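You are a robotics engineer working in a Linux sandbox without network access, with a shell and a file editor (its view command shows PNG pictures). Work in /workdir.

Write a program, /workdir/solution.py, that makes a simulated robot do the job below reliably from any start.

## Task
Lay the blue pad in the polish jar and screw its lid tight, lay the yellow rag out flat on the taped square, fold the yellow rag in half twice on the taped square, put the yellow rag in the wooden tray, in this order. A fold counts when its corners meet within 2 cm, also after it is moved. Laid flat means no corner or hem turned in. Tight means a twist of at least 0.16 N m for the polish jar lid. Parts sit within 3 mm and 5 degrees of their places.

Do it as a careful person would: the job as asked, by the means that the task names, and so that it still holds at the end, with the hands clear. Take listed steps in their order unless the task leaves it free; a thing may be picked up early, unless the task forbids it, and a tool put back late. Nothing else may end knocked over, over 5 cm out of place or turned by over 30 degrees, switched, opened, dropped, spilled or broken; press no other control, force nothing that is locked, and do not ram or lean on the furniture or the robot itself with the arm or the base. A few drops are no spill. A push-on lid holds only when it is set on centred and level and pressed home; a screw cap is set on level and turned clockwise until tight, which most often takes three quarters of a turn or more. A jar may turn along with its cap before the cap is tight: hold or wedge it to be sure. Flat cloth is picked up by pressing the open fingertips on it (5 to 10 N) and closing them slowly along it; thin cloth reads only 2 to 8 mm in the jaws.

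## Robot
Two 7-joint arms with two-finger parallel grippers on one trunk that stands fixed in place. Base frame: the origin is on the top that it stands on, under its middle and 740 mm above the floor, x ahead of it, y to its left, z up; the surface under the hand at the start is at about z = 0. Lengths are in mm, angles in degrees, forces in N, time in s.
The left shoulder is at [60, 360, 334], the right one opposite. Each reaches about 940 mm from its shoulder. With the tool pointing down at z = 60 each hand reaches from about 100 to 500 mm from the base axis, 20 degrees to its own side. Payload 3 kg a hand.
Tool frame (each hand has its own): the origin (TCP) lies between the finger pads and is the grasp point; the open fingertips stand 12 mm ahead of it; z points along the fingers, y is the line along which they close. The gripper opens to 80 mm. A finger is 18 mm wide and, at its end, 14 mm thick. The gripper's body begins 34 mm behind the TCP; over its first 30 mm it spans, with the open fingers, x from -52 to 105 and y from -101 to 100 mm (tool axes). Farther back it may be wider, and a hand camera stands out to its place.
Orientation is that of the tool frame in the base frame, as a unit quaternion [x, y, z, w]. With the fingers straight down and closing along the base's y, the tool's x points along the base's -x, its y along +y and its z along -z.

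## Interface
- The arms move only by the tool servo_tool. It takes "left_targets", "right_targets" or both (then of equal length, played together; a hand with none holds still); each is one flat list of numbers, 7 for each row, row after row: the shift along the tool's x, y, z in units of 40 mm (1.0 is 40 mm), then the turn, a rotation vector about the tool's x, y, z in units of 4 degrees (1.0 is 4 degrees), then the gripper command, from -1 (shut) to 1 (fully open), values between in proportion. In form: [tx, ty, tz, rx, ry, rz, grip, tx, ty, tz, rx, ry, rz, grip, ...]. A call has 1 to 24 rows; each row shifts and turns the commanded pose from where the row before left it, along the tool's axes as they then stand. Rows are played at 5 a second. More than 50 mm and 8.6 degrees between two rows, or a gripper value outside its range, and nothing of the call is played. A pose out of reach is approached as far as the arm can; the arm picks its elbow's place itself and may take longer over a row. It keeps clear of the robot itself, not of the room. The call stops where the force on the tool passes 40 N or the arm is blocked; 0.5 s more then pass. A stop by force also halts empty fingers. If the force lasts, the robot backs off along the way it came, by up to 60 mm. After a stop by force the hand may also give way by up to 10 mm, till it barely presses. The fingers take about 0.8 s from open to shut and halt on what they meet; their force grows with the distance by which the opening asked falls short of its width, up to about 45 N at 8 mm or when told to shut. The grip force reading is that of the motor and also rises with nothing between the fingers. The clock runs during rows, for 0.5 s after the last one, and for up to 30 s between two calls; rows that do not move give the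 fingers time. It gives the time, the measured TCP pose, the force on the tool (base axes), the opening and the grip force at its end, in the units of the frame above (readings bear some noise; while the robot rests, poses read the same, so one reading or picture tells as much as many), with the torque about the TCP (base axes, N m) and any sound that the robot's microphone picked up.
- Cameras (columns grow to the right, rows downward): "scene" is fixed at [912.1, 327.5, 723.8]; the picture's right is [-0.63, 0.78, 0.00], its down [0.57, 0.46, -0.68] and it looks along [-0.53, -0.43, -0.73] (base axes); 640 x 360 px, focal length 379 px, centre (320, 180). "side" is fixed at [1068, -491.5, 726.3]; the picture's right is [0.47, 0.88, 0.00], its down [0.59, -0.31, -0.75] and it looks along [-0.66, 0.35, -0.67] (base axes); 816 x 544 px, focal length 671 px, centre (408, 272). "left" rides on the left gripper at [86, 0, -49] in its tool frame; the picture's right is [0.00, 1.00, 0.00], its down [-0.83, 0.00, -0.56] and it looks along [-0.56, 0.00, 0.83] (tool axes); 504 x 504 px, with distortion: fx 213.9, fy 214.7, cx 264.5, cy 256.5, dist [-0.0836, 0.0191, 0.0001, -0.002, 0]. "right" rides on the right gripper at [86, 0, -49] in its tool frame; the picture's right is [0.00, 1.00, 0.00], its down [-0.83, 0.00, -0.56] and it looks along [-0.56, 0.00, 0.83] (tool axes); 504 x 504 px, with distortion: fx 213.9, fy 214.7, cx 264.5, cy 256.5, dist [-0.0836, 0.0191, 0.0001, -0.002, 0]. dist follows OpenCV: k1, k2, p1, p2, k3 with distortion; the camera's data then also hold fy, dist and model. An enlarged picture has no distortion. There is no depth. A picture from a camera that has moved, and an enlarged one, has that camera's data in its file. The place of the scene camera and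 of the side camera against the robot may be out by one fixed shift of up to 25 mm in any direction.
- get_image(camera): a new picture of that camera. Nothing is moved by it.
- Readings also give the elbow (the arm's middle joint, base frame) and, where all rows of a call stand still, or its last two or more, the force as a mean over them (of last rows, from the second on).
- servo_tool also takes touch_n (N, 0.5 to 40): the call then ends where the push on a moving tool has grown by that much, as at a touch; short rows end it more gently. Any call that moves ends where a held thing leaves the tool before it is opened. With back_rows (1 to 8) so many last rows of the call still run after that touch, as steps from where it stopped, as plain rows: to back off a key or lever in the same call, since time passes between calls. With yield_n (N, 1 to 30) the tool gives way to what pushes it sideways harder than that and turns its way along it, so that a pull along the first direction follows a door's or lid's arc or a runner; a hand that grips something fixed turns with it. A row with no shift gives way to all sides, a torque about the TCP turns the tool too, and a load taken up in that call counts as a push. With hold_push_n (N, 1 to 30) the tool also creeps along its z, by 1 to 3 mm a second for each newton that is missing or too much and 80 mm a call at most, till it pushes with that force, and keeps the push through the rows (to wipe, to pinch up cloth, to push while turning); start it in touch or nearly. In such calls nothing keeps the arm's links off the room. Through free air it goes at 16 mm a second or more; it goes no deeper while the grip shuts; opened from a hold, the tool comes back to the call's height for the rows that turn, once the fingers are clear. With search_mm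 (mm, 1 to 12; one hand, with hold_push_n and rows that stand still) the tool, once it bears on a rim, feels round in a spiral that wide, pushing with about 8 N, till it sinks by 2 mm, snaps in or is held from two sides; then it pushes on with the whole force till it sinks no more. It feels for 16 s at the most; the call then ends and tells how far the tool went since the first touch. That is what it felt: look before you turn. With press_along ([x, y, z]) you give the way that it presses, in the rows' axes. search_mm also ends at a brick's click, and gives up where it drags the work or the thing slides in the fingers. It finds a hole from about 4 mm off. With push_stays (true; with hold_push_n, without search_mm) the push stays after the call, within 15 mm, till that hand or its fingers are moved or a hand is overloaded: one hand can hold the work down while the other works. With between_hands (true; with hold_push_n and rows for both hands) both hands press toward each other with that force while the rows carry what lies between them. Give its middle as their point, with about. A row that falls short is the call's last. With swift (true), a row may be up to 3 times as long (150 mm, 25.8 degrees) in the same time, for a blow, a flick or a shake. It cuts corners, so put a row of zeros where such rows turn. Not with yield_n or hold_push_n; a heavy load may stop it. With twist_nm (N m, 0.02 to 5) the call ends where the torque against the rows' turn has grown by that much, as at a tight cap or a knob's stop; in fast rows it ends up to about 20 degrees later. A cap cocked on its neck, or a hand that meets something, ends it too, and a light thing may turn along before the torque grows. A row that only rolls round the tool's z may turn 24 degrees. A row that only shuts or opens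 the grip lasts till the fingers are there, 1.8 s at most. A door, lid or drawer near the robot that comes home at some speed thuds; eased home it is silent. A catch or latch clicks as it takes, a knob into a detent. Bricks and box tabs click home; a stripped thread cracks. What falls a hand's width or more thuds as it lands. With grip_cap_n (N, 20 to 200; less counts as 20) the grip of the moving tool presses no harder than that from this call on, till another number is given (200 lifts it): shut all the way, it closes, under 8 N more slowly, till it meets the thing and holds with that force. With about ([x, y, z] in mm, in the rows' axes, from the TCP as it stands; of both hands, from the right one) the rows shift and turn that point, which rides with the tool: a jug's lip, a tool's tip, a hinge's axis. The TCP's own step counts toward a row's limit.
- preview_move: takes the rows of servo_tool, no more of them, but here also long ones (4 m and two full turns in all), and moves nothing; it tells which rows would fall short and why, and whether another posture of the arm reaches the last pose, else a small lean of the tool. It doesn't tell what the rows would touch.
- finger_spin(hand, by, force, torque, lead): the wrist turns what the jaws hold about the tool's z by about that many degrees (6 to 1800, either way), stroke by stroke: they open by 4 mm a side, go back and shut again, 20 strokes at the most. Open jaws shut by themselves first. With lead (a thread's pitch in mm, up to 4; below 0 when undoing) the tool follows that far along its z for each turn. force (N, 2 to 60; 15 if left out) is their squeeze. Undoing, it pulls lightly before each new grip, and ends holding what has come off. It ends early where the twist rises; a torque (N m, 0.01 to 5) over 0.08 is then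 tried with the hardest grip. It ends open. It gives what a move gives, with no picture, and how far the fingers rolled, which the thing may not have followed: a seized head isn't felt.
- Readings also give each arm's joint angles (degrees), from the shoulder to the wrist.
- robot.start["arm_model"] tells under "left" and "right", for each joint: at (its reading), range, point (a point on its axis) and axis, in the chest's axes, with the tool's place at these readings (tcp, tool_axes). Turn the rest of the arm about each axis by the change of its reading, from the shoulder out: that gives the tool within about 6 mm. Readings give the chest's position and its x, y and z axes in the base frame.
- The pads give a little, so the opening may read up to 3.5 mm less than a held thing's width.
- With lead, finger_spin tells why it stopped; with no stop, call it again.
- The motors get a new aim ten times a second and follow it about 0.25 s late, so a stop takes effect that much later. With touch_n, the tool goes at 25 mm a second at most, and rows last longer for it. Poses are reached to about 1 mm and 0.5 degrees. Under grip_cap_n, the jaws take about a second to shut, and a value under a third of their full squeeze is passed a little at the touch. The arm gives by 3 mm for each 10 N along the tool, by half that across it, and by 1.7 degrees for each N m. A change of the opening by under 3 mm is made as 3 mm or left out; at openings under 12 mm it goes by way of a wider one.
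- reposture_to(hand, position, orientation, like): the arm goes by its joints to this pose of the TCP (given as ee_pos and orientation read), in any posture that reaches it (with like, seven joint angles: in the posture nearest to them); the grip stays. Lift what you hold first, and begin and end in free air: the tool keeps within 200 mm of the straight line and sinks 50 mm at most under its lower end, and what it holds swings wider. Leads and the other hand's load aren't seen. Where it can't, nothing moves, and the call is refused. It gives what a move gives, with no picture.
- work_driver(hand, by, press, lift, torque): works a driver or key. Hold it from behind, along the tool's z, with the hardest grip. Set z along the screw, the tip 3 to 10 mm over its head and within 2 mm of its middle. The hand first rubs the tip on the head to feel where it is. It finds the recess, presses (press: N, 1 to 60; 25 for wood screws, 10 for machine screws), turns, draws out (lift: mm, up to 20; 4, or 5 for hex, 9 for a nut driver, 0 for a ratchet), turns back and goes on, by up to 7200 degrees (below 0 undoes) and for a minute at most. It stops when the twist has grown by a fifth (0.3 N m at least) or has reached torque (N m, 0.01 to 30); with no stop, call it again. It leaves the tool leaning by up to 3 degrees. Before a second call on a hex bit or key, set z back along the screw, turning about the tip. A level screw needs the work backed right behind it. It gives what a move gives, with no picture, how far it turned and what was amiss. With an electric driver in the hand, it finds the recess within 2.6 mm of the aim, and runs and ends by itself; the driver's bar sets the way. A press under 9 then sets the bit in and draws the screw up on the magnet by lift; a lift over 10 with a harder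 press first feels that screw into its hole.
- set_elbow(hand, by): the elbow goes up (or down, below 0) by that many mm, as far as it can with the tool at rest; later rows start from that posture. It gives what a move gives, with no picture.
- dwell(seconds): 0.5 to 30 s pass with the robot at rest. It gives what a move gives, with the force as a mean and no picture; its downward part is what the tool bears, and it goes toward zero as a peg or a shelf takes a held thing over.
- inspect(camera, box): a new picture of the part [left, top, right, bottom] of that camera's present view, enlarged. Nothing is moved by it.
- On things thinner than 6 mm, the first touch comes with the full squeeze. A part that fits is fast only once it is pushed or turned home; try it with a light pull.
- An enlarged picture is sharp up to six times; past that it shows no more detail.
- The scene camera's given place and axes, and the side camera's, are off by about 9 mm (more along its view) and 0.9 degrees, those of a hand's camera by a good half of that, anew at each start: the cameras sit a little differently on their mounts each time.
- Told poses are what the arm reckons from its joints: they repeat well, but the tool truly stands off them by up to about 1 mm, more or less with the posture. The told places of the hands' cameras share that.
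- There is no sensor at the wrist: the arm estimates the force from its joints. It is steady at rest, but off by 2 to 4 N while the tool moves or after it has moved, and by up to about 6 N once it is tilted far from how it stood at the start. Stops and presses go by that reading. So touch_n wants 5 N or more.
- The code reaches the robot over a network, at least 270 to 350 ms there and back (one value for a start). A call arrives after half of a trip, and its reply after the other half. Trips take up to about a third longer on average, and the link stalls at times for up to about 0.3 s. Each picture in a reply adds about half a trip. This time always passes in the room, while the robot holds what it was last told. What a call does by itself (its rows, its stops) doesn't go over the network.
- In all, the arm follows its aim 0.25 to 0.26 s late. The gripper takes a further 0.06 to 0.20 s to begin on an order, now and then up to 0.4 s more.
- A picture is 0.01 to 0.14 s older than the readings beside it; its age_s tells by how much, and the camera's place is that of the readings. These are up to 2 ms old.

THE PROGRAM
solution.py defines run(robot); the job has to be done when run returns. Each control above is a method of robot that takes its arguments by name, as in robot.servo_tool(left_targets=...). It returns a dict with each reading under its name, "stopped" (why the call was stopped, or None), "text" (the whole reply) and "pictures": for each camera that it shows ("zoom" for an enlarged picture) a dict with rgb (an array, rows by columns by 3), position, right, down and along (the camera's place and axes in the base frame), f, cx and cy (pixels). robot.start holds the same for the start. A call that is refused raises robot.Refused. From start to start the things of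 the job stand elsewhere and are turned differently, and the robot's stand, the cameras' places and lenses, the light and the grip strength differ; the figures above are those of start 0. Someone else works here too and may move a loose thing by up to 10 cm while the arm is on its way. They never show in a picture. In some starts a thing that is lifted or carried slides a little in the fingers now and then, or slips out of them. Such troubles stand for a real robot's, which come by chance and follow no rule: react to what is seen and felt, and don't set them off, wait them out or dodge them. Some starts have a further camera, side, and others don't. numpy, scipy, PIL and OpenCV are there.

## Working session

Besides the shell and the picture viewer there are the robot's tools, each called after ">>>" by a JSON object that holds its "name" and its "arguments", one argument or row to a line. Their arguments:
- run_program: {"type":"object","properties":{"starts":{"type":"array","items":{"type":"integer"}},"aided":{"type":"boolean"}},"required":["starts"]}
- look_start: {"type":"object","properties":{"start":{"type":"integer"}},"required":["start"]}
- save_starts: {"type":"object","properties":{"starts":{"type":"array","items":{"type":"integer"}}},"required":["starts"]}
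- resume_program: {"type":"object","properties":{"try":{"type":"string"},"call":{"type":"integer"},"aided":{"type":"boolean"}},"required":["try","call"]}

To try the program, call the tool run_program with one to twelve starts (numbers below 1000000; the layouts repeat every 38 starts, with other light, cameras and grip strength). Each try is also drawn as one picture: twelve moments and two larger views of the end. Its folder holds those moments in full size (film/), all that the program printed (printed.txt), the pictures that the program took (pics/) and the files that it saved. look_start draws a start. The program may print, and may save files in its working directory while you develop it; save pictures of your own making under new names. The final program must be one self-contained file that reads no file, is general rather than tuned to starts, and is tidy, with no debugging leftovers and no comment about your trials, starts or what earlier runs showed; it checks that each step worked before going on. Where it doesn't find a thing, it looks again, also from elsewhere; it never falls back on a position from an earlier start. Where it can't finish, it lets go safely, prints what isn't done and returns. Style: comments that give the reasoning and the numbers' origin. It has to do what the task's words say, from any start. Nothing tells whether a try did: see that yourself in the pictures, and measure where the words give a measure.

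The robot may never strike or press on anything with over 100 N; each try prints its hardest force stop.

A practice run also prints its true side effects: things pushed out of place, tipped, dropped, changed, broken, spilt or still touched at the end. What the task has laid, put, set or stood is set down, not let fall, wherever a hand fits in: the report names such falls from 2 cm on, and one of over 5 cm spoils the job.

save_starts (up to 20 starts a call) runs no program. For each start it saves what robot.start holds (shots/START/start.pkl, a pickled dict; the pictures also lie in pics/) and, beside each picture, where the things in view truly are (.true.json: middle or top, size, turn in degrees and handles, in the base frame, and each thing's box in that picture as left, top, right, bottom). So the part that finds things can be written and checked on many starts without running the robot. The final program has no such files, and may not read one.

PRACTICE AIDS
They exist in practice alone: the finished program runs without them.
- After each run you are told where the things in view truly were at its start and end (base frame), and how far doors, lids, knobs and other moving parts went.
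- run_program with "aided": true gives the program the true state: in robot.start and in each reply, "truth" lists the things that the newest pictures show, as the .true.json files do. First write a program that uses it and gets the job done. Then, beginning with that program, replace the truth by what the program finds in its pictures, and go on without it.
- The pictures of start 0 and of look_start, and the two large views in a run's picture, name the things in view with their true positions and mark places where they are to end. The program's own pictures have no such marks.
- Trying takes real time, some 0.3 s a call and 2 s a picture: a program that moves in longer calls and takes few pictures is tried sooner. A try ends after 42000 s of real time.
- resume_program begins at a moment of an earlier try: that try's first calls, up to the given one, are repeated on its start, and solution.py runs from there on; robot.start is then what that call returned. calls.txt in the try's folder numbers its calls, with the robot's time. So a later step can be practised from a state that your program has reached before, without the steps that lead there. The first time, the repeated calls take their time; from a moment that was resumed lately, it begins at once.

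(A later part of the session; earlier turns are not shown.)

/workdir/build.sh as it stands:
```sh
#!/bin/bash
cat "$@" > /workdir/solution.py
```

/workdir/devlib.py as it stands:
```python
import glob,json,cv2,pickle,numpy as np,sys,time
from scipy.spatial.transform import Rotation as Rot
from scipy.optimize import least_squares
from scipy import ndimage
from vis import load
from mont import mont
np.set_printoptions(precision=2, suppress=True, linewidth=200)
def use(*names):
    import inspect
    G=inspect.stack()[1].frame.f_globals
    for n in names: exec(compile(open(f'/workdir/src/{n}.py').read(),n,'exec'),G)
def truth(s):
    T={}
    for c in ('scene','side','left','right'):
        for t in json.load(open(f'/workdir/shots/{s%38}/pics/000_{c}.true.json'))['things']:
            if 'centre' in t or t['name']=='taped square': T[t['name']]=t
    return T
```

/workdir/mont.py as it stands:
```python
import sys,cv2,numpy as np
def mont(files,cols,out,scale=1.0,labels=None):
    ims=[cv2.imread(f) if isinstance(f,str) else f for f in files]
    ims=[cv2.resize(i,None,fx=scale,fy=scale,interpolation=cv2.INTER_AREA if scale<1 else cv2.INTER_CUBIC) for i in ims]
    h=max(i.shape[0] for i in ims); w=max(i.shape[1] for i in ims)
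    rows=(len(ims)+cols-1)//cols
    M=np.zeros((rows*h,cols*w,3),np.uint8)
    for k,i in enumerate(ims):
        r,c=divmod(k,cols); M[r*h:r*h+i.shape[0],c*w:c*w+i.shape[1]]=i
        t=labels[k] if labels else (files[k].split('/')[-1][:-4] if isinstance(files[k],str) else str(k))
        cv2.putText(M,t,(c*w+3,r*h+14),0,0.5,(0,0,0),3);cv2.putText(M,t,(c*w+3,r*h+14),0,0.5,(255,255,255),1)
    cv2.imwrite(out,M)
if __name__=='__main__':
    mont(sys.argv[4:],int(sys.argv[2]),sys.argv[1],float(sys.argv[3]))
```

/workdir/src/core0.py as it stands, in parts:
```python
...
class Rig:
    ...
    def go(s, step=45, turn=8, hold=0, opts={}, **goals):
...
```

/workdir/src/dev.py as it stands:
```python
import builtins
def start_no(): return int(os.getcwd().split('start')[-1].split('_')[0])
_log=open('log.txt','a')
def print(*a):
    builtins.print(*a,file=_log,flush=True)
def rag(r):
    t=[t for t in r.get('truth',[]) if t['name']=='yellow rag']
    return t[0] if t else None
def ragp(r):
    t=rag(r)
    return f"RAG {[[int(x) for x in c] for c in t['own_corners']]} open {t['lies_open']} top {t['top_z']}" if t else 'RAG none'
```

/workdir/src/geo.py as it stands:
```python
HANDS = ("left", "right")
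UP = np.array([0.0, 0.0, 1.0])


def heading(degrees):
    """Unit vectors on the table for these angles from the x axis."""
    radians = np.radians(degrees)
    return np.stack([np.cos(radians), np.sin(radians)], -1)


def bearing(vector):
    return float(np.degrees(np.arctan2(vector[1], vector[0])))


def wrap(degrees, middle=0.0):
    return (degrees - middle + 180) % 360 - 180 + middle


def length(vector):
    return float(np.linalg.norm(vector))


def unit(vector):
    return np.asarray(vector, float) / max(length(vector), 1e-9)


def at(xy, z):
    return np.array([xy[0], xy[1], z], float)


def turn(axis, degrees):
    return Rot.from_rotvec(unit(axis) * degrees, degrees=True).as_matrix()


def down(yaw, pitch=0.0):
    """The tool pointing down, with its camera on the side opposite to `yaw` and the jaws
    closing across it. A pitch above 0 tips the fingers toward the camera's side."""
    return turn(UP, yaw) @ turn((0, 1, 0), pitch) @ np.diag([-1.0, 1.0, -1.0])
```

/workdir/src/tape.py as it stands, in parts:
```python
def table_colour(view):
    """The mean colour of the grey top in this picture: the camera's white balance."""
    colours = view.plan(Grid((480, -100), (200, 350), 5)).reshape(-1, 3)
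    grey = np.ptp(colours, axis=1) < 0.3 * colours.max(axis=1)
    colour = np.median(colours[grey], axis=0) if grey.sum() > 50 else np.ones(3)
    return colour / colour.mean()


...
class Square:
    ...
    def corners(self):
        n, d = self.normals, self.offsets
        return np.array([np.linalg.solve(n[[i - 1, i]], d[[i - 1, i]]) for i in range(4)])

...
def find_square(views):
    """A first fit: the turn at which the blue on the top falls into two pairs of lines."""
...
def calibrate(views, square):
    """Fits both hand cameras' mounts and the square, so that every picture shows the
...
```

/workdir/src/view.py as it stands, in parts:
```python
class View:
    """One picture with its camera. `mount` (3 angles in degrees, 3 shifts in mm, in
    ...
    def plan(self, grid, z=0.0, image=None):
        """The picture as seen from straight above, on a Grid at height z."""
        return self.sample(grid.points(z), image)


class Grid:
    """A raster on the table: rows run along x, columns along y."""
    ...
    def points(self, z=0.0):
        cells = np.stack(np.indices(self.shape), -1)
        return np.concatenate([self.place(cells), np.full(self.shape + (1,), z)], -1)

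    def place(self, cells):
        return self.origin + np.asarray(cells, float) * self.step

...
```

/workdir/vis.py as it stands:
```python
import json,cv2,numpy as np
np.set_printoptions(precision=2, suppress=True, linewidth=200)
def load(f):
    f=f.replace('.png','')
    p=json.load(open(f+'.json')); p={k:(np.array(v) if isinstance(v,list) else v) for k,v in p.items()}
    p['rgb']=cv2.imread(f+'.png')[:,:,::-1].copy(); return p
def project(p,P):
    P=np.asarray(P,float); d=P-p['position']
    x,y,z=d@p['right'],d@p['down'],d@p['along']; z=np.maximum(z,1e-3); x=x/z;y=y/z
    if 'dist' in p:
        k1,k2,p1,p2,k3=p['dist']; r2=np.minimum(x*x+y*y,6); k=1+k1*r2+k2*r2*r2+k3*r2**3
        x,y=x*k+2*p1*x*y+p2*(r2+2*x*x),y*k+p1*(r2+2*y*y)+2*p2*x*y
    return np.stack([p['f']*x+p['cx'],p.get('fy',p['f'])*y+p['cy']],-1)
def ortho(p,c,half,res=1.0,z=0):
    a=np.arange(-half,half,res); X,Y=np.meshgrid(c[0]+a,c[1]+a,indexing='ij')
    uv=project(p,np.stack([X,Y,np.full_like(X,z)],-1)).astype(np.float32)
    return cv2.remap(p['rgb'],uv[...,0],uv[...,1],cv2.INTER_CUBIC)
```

```bash
cd /workdir; sed -i 's/spread = np.array(\[0.5, 0.5, 0.5, 3.0, 3.0, 5.0\]).*/spread = np.array([0.5, 0.5, 0.5, 5.0, 5.0, 10.0])  # about the stated error of a mount/' src/tape.py
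cat > src/head.py <<'E'
import cv2
import numpy as np
from scipy import ndimage
from scipy.optimize import least_squares
from scipy.spatial.transform import Rotation as Rot

E
cat > src/rig.py <<'E'
# Joint 7 gives each hand about 330 degrees of yaw over the bench; these are the middles.
YAW_MIDDLE = {"left": -100.0, "right": 52.0}


class Rig:
    """The two arms, moved by goals in the base frame. A goal is (position, axes, opening);
    what is None or left out stays. Rows count from the pose last asked for, not from the
    measured one, so that pose is tracked here."""

    def __init__(self, robot):
        self.robot, self.now = robot, robot.start
        self.opening = {hand: self.width(hand) for hand in HANDS}
        self.aim = {}
        self.sync()

    def pos(self, hand):
        return np.array(self.now[hand + "_ee_pos"], float)

    def axes(self, hand):
        return Rot.from_quat(self.now[hand + "_orientation"]).as_matrix()

    def width(self, hand):
        return float(self.now[hand + "_width"])

    def force(self, hand):
        return np.array(self.now[hand + "_force"], float)

    def sync(self, hands=HANDS):
        for hand in hands:
            self.aim[hand] = (self.pos(hand), self.axes(hand))

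    @staticmethod
    def split(hand, axes):
        """An orientation as a yaw within the hand's range and a lean (rotation vector)."""
        yaw = wrap(bearing((axes[1, 1], -axes[0, 1])), YAW_MIDDLE[hand])
        return yaw, Rot.from_matrix(down(yaw).T @ axes).as_rotvec(degrees=True)

    def yaw(self, hand):
        return self.split(hand, self.aim[hand][1])[0]

    def play(self, paths, **options):
        """Plays poses (position, axes, opening), one a row. False if cut short."""
        for first in range(0, len(next(iter(paths.values()))), 24):
            targets = {}
            for hand, path in paths.items():
                rows = []
                for pos, axes, opening in path[first:first + 24]:
                    last_pos, last_axes = self.aim[hand]
                    rows += [*(last_axes.T @ (pos - last_pos) / 40),
                             *(Rot.from_matrix(last_axes.T @ axes).as_rotvec(degrees=True) / 4),
                             np.clip(opening / 40 - 1, -1, 1)]
                    self.aim[hand], self.opening[hand] = (pos, axes), opening
                targets[hand + "_targets"] = [float(x) for x in rows]
            self.now = self.robot.servo_tool(**targets, **options)
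            if self.now["stopped"] or "out of reach" in self.now["text"]:
                self.sync(paths)
                return False
        return True

    def follow(self, legs, **options):
        """Straight legs in one go. A leg maps hands to goals, and may give "step" (mm a
        row) and "rest" (rows of standing still at its end)."""
        hands = [hand for hand in HANDS if any(hand in leg for leg in legs)]
        last = {hand: (*self.aim[hand], self.opening[hand]) for hand in hands}
        paths = {hand: [] for hand in hands}
        for leg in legs:
            count, ends = 1, {}
            for hand in hands:
                goal = (*leg.get(hand, ()), None, None, None)
                pos, axes, opening = (old if new is None else new for old, new in zip(last[hand], goal))
                a, b = (np.r_[p, np.hstack(self.split(hand, r))] for p, r in (last[hand][:2], (pos, axes)))
                ends[hand] = (a, b, opening)
                # A row may be 50 mm and 8.6 degrees long.
                count = max(count, int(np.ceil(length(b[:3] - a[:3]) / leg.get("step", 45) - 1e-6)),
                            int(np.ceil(length(b[3:] - a[3:]) / 7.5)))
            for hand, (a, b, opening) in ends.items():
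                for share in np.minimum(np.arange(1, count + leg.get("rest", 0) + 1) / count, 1):
                    x = a + (b - a) * share
                    axes = down(x[3]) @ Rot.from_rotvec(x[4:], degrees=True).as_matrix()
                    paths[hand].append((x[:3], axes, opening))
                last[hand] = paths[hand][-1]
        return self.play(paths, **options)

    def move(self, **leg):
        return self.follow([leg])


E
cat > src/eyes.py <<'E'
class Eyes:
    """The hand cameras. They sit up to 2 cm off their told places, so they are first fitted
    on the tape; the fixed cameras are too far off and too often hidden to be of use."""

    # Poses (position, yaw, pitch) that show the tape from different sides and heights.
    SURVEY = ({"left": ((520, 100, 300), -20, 25), "right": ((470, -200, 300), 0, 25)},
              {"left": ((460, 60, 220), -90, 10), "right": ((480, -220, 220), 80, 10)},
              {"left": ((450, 70, 300), -160, 20), "right": ((430, -260, 300), 150, 20)})

    def __init__(self, rig):
        self.rig = rig
        views = {hand: [View(rig.robot.start["pictures"][hand])] for hand in HANDS}
        for poses in self.SURVEY:
            rig.move(**{hand: (np.array(p, float), down(yaw, pitch), 80)
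                        for hand, (p, yaw, pitch) in poses.items()})
            for hand in HANDS:
                views[hand].append(View(rig.robot.get_image(camera=hand)["pictures"][hand]))
        self.white = {hand: np.median([table_colour(v) for v in views[hand]], axis=0).astype(np.float32)
                      for hand in HANDS}
        for hand in HANDS:
            for view in views[hand]:
                view.rgb /= self.white[hand]
        square = find_square(views["left"] + views["right"])
        self.mounts, self.square, errors = calibrate(views, square)
        self.survey = views

    def view(self, hand, box=None):
        if box is None:
            reply = self.rig.robot.get_image(camera=hand)
            picture = reply["pictures"][hand]
        else:
            reply = self.rig.robot.inspect(camera=hand, box=[int(x) for x in box])
            picture = reply["pictures"]["zoom"]
        self.reply = reply
        view = View(picture, self.mounts[hand])
        view.rgb /= self.white[hand]
        return view


E
cat > src/ragsee.py <<'E'
def yellowness(colours):
    """The rag reads 0.3, wood 0.15 at most, the top 0."""
    return (colours[..., 1] - colours[..., 2]) / (colours.sum(-1) + 15)


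class Outline:
    """The rag's outline on the top."""

    def __init__(self, view, grid, z=2.0, level=0.15):
        yellow = cv2.GaussianBlur(yellowness(view.plan(grid, z)), (0, 0), 1.0)
        core = ndimage.binary_opening(yellow > 0.22, iterations=2)
        mask = (yellow > level) & ndimage.binary_dilation(core, iterations=3)
        contours, _ = cv2.findContours(mask.astype(np.uint8), cv2.RETR_EXTERNAL, cv2.CHAIN_APPROX_NONE)
        contour = max(contours, key=cv2.contourArea)[:, 0, ::-1]
        self.points = grid.place(contour)
        self.area = cv2.contourArea(contour) * grid.step ** 2
        yaw = wrap(4 * cv2.minAreaRect(self.points.astype(np.float32))[2]) / 4
        # far left, near left, near right, far right
        self.corners = self.points[(self.points @ heading(yaw + np.array([45, 135, 225, 315])).T).argmax(axis=0)]

    def middle(self, side, inset=0.0):
        """The middle of a side (0 left, 1 near, 2 right, 3 far) and the way inward."""
        a, b = self.corners[side], self.corners[(side + 1) % 4]
        along = unit(b - a)
        inward = np.array([-along[1], along[0]])
        offsets = self.points - (a + b) / 2
        depth = offsets[np.abs(offsets @ along) < 25] @ inward
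        return (a + b) / 2 + (np.median(depth[depth < 50]) + inset) * inward, inward


E
cat > src/e9.py <<'E'
np.set_printoptions(precision=0, suppress=True, linewidth=200)
def show(g,tag):
    r=g.now; print(tag,int(r['time']),*[f"{h[0]} z{r[h+'_ee_pos'][2]} F{r[h+'_force'][2]} w{r[h+'_width']} g{r[h+'_finger_force']}" for h in HANDS],(r.get('stopped') or '')[:60], 'SHORT' if 'out of reach' in r['text'] else '')
def pinch(g,goals,w,press,relief=True):
    g.move(**{h:(at(xy,60),down(yaw),w) for h,(xy,yaw) in goals.items()})
    Z=lambda f:14.8-f/1.9
    leg=lambda z,w,**k:dict({h:(at(xy,z),None,w) for h,(xy,yaw) in goals.items()},**k)
    g.follow([leg(20,w,step=20),leg(Z(press),w,step=4,rest=1)]); show(g,' down')
    for k in range(4):
        now=max(g.width(h) for h in goals); legs=[]; f0=None
        for x in np.arange(w-10,11,-10).tolist()+[0]:
            if x<now-3 or x==0:
                f=press if (x>w-25 or not relief) else min(press,5)
                if k and 'force' in g.now['stopped']: f=min(f,4)
                if f!=f0: legs.append(leg(Z(f),legs[-1][next(iter(goals))][2] if legs else now))
                f0=f; legs.append(leg(Z(f),x))
        if g.follow(legs): break
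        show(g,' STOP')
    show(g,' pinch')
def look(g,e,tag):
    c=e.square.centre
    g.move(right=(at(c+[-10,0],330),down(0,30),80),left=(at(c+[-30,370],330),down(-45),80))
    v=e.view('right'); t=rag(e.reply); o=Outline(v,Grid(c,260))
    print(tag,ragp(e.reply).replace(', ',','),spread(t) if tag!='FLAT' else ''); print('  seen',o.corners.astype(int).tolist(),int(o.area)); return o,t
def spread(t):
    C=np.array(t['own_corners']); return [round(float(np.linalg.norm(C[i]-C[j]))) for i,j in ((0,1),(2,3),(0,3),(1,2),(0,2),(1,3))]
def lay(g,base,way,total,L,var,zend):
    # base: where the hands end; total: run-up from the turning point
    leg=lambda d,z,**k:dict({h:(at(p+way*(d-total),z),) for h,p in base.items()},**k)
    if var==0: pre=leg(0,L+10,step=30,rest=3); legs=[leg(84,L-34,step=48)]
    elif var==1: pre=leg(88,L+20,step=30,rest=3); legs=[leg(0,L+12,step=48),leg(84,L-32,step=48)]
    elif var==2: pre=leg(88,L+20,step=30,rest=3); legs=[leg(0,L+12,step=48),leg(35,L-21,step=49),leg(80,L-40,step=49)]
    else: pre=leg(0,L+8,step=30,rest=3); legs=[leg(110,L-12,step=15),leg(130,L-30,step=15)]
    g.follow([pre]); print('  hang',ragp(g.robot.get_image(camera='side')).replace(', ',','))
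    g.follow(legs+[leg(total-25,zend+8,step=25),leg(total,zend,step=12)]); show(g,' lay')
def release(g,hands,w,shift=0):
    g.follow([dict({h:(None,None,w) for h in hands},rest=1),{h:(g.aim[h][0]+[0,0,70],) for h in hands}])
def run(robot):
    g=Rig(robot); s=start_no(); e=Eyes(g)
    k=[0,1,2,3,4,5,6,7,8,10,13,14].index(s)
    zr,sep=[(50,280),(65,280),(50,270)][k%3]
    c=np.array([334,-226.]); d=np.array([1,1])/2**.5
    g.move(left=(at([500,60],250),down(-90)),right=(at([400,-260],250),down(45)))
    pinch(g,{'right':(c+25*d,45),'left':(np.array([484,-48.]),-160)},60,[4,7][k%2])
    both=lambda x,z,**kw: dict(right=(np.array([x,-140-sep/2,z]),down(45)),left=(np.array([x,-140+sep/2,z]),down(-45)),**kw)
    g.follow([dict(right=(g.aim['right'][0]+[15,0,50],),left=(g.aim['left'][0]+[0,0,50],),step=25),dict(right=(at([600,-265],370),down(45)),left=(at([600,-15],370),down(-45)),step=35),both(600,370,step=10)])
    g.follow([both(745,370,step=30,rest=2),both(745,300,step=25,rest=1),both(640,290,step=25),both(360,zr+20,step=30),both(338,zr,step=10)]); show(g,' lay')
    g.follow([dict(right=(None,None,60),left=(None,None,60),rest=3),dict(right=(g.aim['right'][0]+[40,0,60],),left=(g.aim['left'][0]+[0,0,60],))])
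    o,t=look(g,e,'FLAT')
    if not t or t['lies_open']<0.8: return
    n,_=o.middle(1,14); f,_=o.middle(3,14); u=unit(f-n); v=np.array([-u[1],u[0]]); a=bearing(u)
    g.move(right=(at(f-[0,60],200),down(a+180)),left=(at(n+[0,100],200),down(a)))
    pinch(g,{'right':(f,a+180),'left':(n,a)},60,[4,7][k//6])
    g.follow([dict(right=(at(f,200),),left=(at(n,200),),step=25)])
    hf=np.linalg.norm(f-n)/2; m=np.array([480,-56.])
    g.follow([dict(right=(at([480+hf,-140],200),down(180)),left=(at([480-hf,-140],200),down(0)),step=25)])
    lay(g,{'right':m+[hf,0],'left':m-[hf,0]},np.array([0,1.]),250,165,k%4,22)
    release(g,HANDS,40)
    g.move(right=(at([600,-300],250),down(90)),left=(at([400,100],250),down(-45)))
    o,t=look(g,e,'FOLD1')
    press=[12,16,20][k%3]; ins=[8,13][(k//3)%2]
    hem,_=o.middle(2,ins); cre,_=o.middle(0,16); v=unit(cre-hem); a=bearing(v)
    g.move(right=(at(hem-[0,30],200),down(a)),left=(at(cre+[0,50],200),down(a+180)))
    pinch(g,{'right':(hem,a),'left':(cre,a+180)},60,press,relief=k<6)
    g.follow([dict(right=(at(hem,60),),left=(at(cre,60),),step=15)]); show(g,' up'); e.view('right')
    hf=np.linalg.norm(cre-hem)/2; m=np.array([395,-130.])
    g.follow([dict(right=(at(hem,215),),left=(at(cre,215),),step=25),dict(right=(at([480,-130-hf],215),down(90)),left=(at([480,-130+hf],215),down(-90)),step=25)])
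    lay(g,{'right':m-[0,hf],'left':m+[0,hf]},np.array([-1.,0]),270,185,k%4,26)
    release(g,HANDS,40)
    g.move(right=(at([470,-260],250),down(60)),left=(at([400,100],250),down(-45)))
    o,t=look(g,e,'FOLD2')
    if max(spread(t))>60: return
    tray=[x for x in robot.start['truth'] if x['name']=='wooden tray'][0]; tc=np.array((tray.get('top') or tray['centre'])[:2]); ta=tray['yaw']-90
    if k%2==0: p,inw=o.middle(1,16); way=-heading(ta); L=185; yaw=bearing(inw)+90; yaw2=ta+90; dend=195
    else: p,inw=o.middle(0,16); way=heading(ta+90); L=165; yaw=bearing(inw)+90; yaw2=ta; dend=188
    pinch(g,{'right':(p,yaw)},64,8)
    P=lambda d,z,**kw:dict(right=(at(tc+way*(d-112),z),down(yaw2)),**kw)
    g.follow([dict(right=(at(p,L+65),),step=25),P(-45,L+65,step=30,rest=2)]); print('  hang',ragp(robot.get_image(camera='side')).replace(', ',',')); show(g,' held')
    g.follow([P(-45,L+20,step=20),P(15,L+12,step=20),P(dend-10,48,step=20),P(dend,42,step=10)]); show(g,' lay')
    release(g,['right'],18)
    g.move(right=(at(tc-[10,0],300),down(0,30),80)); e.view('right'); t=rag(e.reply)
    print('TRAY',((np.array(t['own_corners'])[:,:2]-tc)@heading([ta,ta+90]).T).astype(int).tolist(),[c[2] for c in t['own_corners']],t['top_z'],spread(t))
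E
./build.sh src/head.py src/geo.py src/view.py src/tape.py src/rig.py src/eyes.py src/ragsee.py src/dev.py src/e9.py
cat > t_rag.py <<'E'
from devlib import *
use('geo','view','tape','ragsee')
C=pickle.load(open('/tmp/cal8.pkl','rb'))
for s in (1,2,6):
  for f in sorted(glob.glob(f'runs/010_start{s}/pics/*_right.png'))[1:4]:
    m,W=C[s]; v=View(load(f),m['right']); v.rgb/=W['right'].astype(np.float32)
    o=Outline(v,Grid((480,-140),260)); print(s,o.corners.tolist(),o.area,[o.middle(i,10) for i in (1,)])
E
python3 t_rag.py; python3 -c "import solution"; rm -f log.txt
```

```text
1 [[664.0, -40.0], [652.0, -36.0], [556.0, -271.0], [611.0, -287.0]] 9630.0 [(array([ 638.62, -167.64]), array([ 0.93, -0.38]))]
1 [[647.0, -159.0], [598.0, -150.0], [592.0, -207.0], [615.0, -218.0]] 2052.5 [(array([ 626.18, -181.78]), array([ 0.99, -0.1 ]))]
1 [[614.0, -162.0], [603.0, -153.0], [589.0, -167.0], [598.0, -187.0]] 559.0 [(array([ 609.82, -173.82]), array([ 0.71, -0.71]))]
2 [[678.0, -36.0], [381.0, -41.0], [401.0, -284.0], [654.0, -274.0]] 60469.5 [(array([ 400.11, -161.75]), array([1.  , 0.08]))]
2 [[685.0, -59.0], [360.0, -77.0], [343.0, -142.0], [654.0, -201.0]] 41738.0 [(array([ 393.85, -120.58]), array([ 0.97, -0.25]))]
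2 [[556.0, -36.0], [408.0, -43.0], [379.0, -202.0], [541.0, -197.0]] 19499.0 [(array([ 420.73, -127.47]), array([ 0.98, -0.18]))]
6 [[673.0, -38.0], [652.0, -34.0], [537.0, -291.0], [603.0, -300.0]] 13187.0 [(array([ 629.38, -178.11]), array([ 0.91, -0.41]))]
6 [[680.0, -55.0], [647.0, -47.0], [590.0, -200.0], [660.0, -198.0]] 8349.0 [(array([ 642.89, -132.58]), array([ 0.94, -0.35]))]
6 [[416.0, -80.0], [411.0, -75.0], [406.0, -80.0], [411.0, -85.0]] 50.0 [(array([418.07, -87.07]), array([ 0.71, -0.71]))]
```

```bash
cd /workdir; cat > t_rag.py <<'E'
from devlib import *
use('geo','view','tape','ragsee')
C=pickle.load(open('/tmp/cal8.pkl','rb'))
ims=[]
for s,f in ((1,'010_start1/pics/'),(6,'010_start6/pics/')):
  fs=sorted(glob.glob(f'runs/{f}*_right.png'))
  for f in (fs[0],fs[1],fs[-1]):
    m,W=C[s]; v=View(load(f),m['right']); v.rgb/=W['right'].astype(np.float32)
    P=v.plan(Grid((480,-290),(240,400),2)); y=yellowness(P)
    r=(P[...,0]-P[...,1])/(P.sum(-1)+15)
    ims+=[np.clip(P,0,255).astype(np.uint8)[:,:,::-1].copy(),cv2.applyColorMap(np.clip(y/0.3*255,0,255).astype(np.uint8),cv2.COLORMAP_JET),cv2.applyColorMap(np.clip((y-r)/0.3*255,0,255).astype(np.uint8),cv2.COLORMAP_JET)]
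mont(ims,3,'/tmp/a.png',0.9)
E
python3 t_rag.py
```

```text
(no output)
```

View /tmp/a.png

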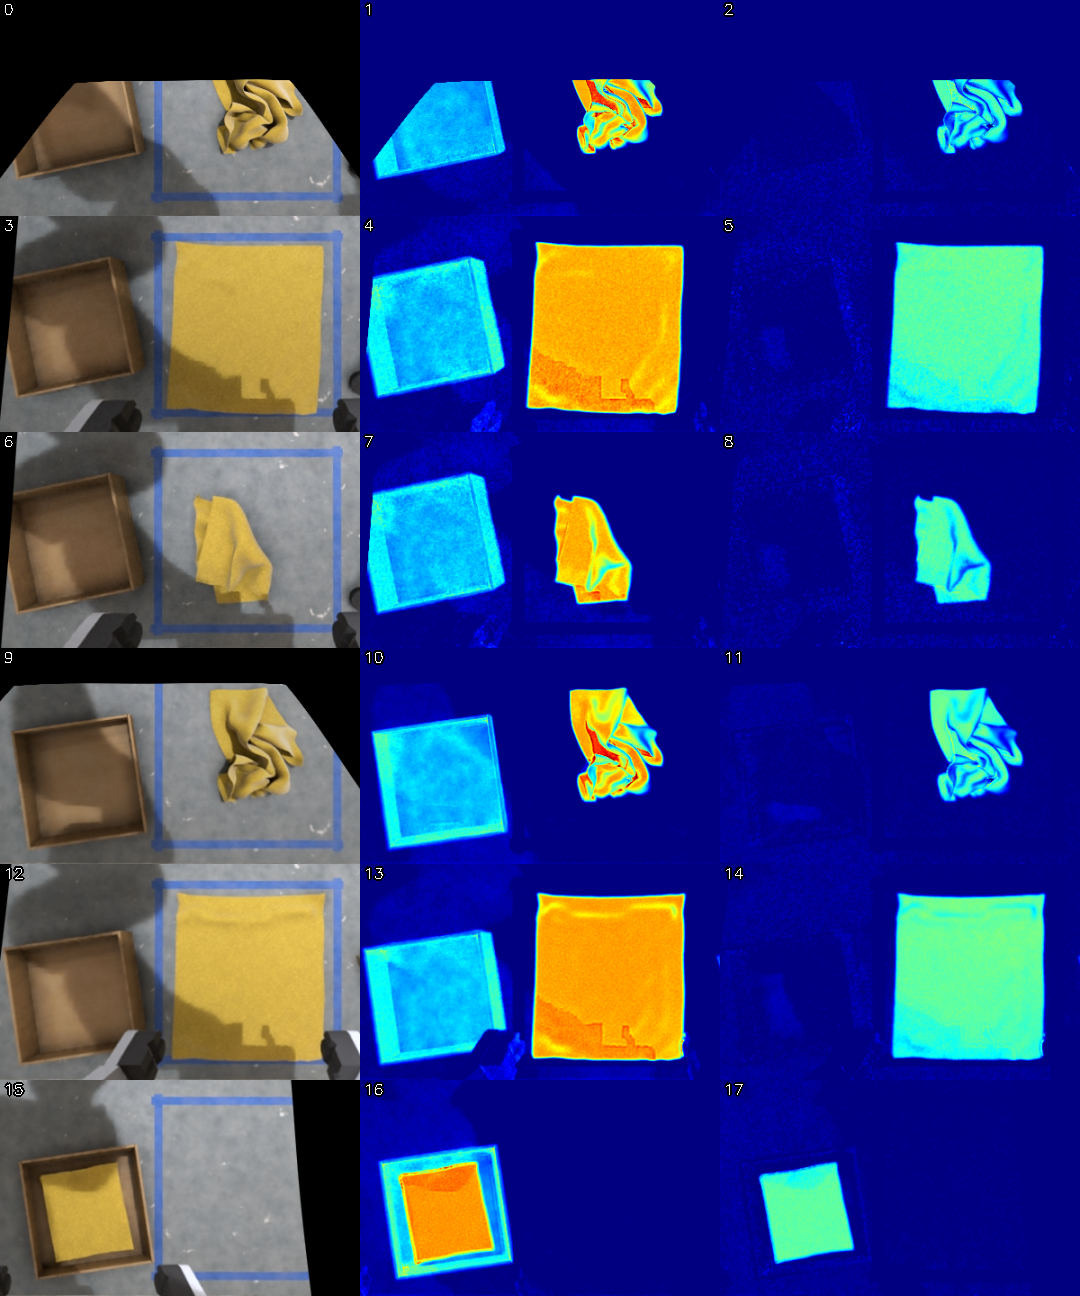

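```bash
cd /workdir; python3 - <<'E'
s=open('src/ragsee.py').read()
s=s.replace('''    """The rag reads 0.3, wood 0.15 at most, the top 0."""
    return (colours[..., 1] - colours[..., 2]) / (colours.sum(-1) + 15)''','''    """The rag reads 0.13; the top, the tape, the wood and the green board read about 0."""
    red, green, blue = np.moveaxis(colours, -1, 0)
    return np.minimum(2 * green - red - blue, (red - blue) / 2) / (red + green + blue + 15)''')
s=s.replace('level=0.15','level=0.055').replace('yellow > 0.22, iterations=2','yellow > 0.075, iterations=2').replace('binary_dilation(core, iterations=3)','binary_dilation(core, iterations=12)')
open('src/ragsee.py','w').write(s)
E
sed -i 's/at(c+\[-10,0\],330),down(0,30),80)/at(c+[15,0],340),down(0,30),80)/' src/e9.py
cat > t_rag.py <<'E'
from devlib import *
use('geo','view','tape','ragsee')
C=pickle.load(open('/tmp/cal8.pkl','rb'))
for s in (1,2,6):
  for f in sorted(glob.glob(f'runs/010_start{s}/pics/*_right.png'))[1:4]:
    m,W=C[s]; v=View(load(f),m['right']); v.rgb/=W['right'].astype(np.float32)
    o=Outline(v,Grid((480,-140),260)); print(s,o.corners.tolist(),o.area,[o.middle(i,10) for i in (1,)])
E
python3 t_rag.py; ./build.sh src/head.py src/geo.py src/view.py src/tape.py src/rig.py src/eyes.py src/ragsee.py src/dev.py src/e9.py
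```

```text
1 [[674.0, 7.0], [309.0, 25.0], [299.0, -298.0], [661.0, -318.0]] 120525.5 [(array([ 315.99, -136.87]), array([ 1.  , -0.03]))]
1 [[686.0, -62.0], [311.0, -42.0], [302.0, -206.0], [675.0, -223.0]] 62822.5 [(array([ 314.91, -124.46]), array([ 1.  , -0.05]))]
1 [[610.0, -99.0], [394.0, -167.0], [384.0, -254.0], [618.0, -206.0]] 29623.0 [(array([ 393.11, -210.97]), array([ 0.99, -0.11]))]
2 [[677.0, 19.0], [314.0, 32.0], [307.0, -291.0], [669.0, -307.0]] 119628.0 [(array([ 325.  , -129.81]), array([ 1.  , -0.02]))]
2 [[692.0, -54.0], [314.0, -40.0], [307.0, -203.0], [677.0, -217.0]] 63204.0 [(array([ 317.43, -121.8 ]), array([ 1.  , -0.04]))]
2 [[560.0, -5.0], [384.0, -46.0], [364.0, -209.0], [564.0, -202.0]] 39353.0 [(array([ 376.9 , -127.86]), array([ 0.99, -0.12]))]
6 [[665.0, 25.0], [308.0, 30.0], [305.0, -293.0], [667.0, -305.0]] 118651.5 [(array([ 322.  , -131.64]), array([ 1.  , -0.01]))]
6 [[684.0, -50.0], [307.0, -34.0], [300.0, -194.0], [669.0, -210.0]] 62388.0 [(array([ 310.71, -114.32]), array([ 1.  , -0.04]))]
6 [[572.0, -45.0], [380.0, -34.0], [368.0, -203.0], [554.0, -209.0]] 32871.5 [(array([ 381.39, -119.02]), array([ 1.  , -0.07]))]
```

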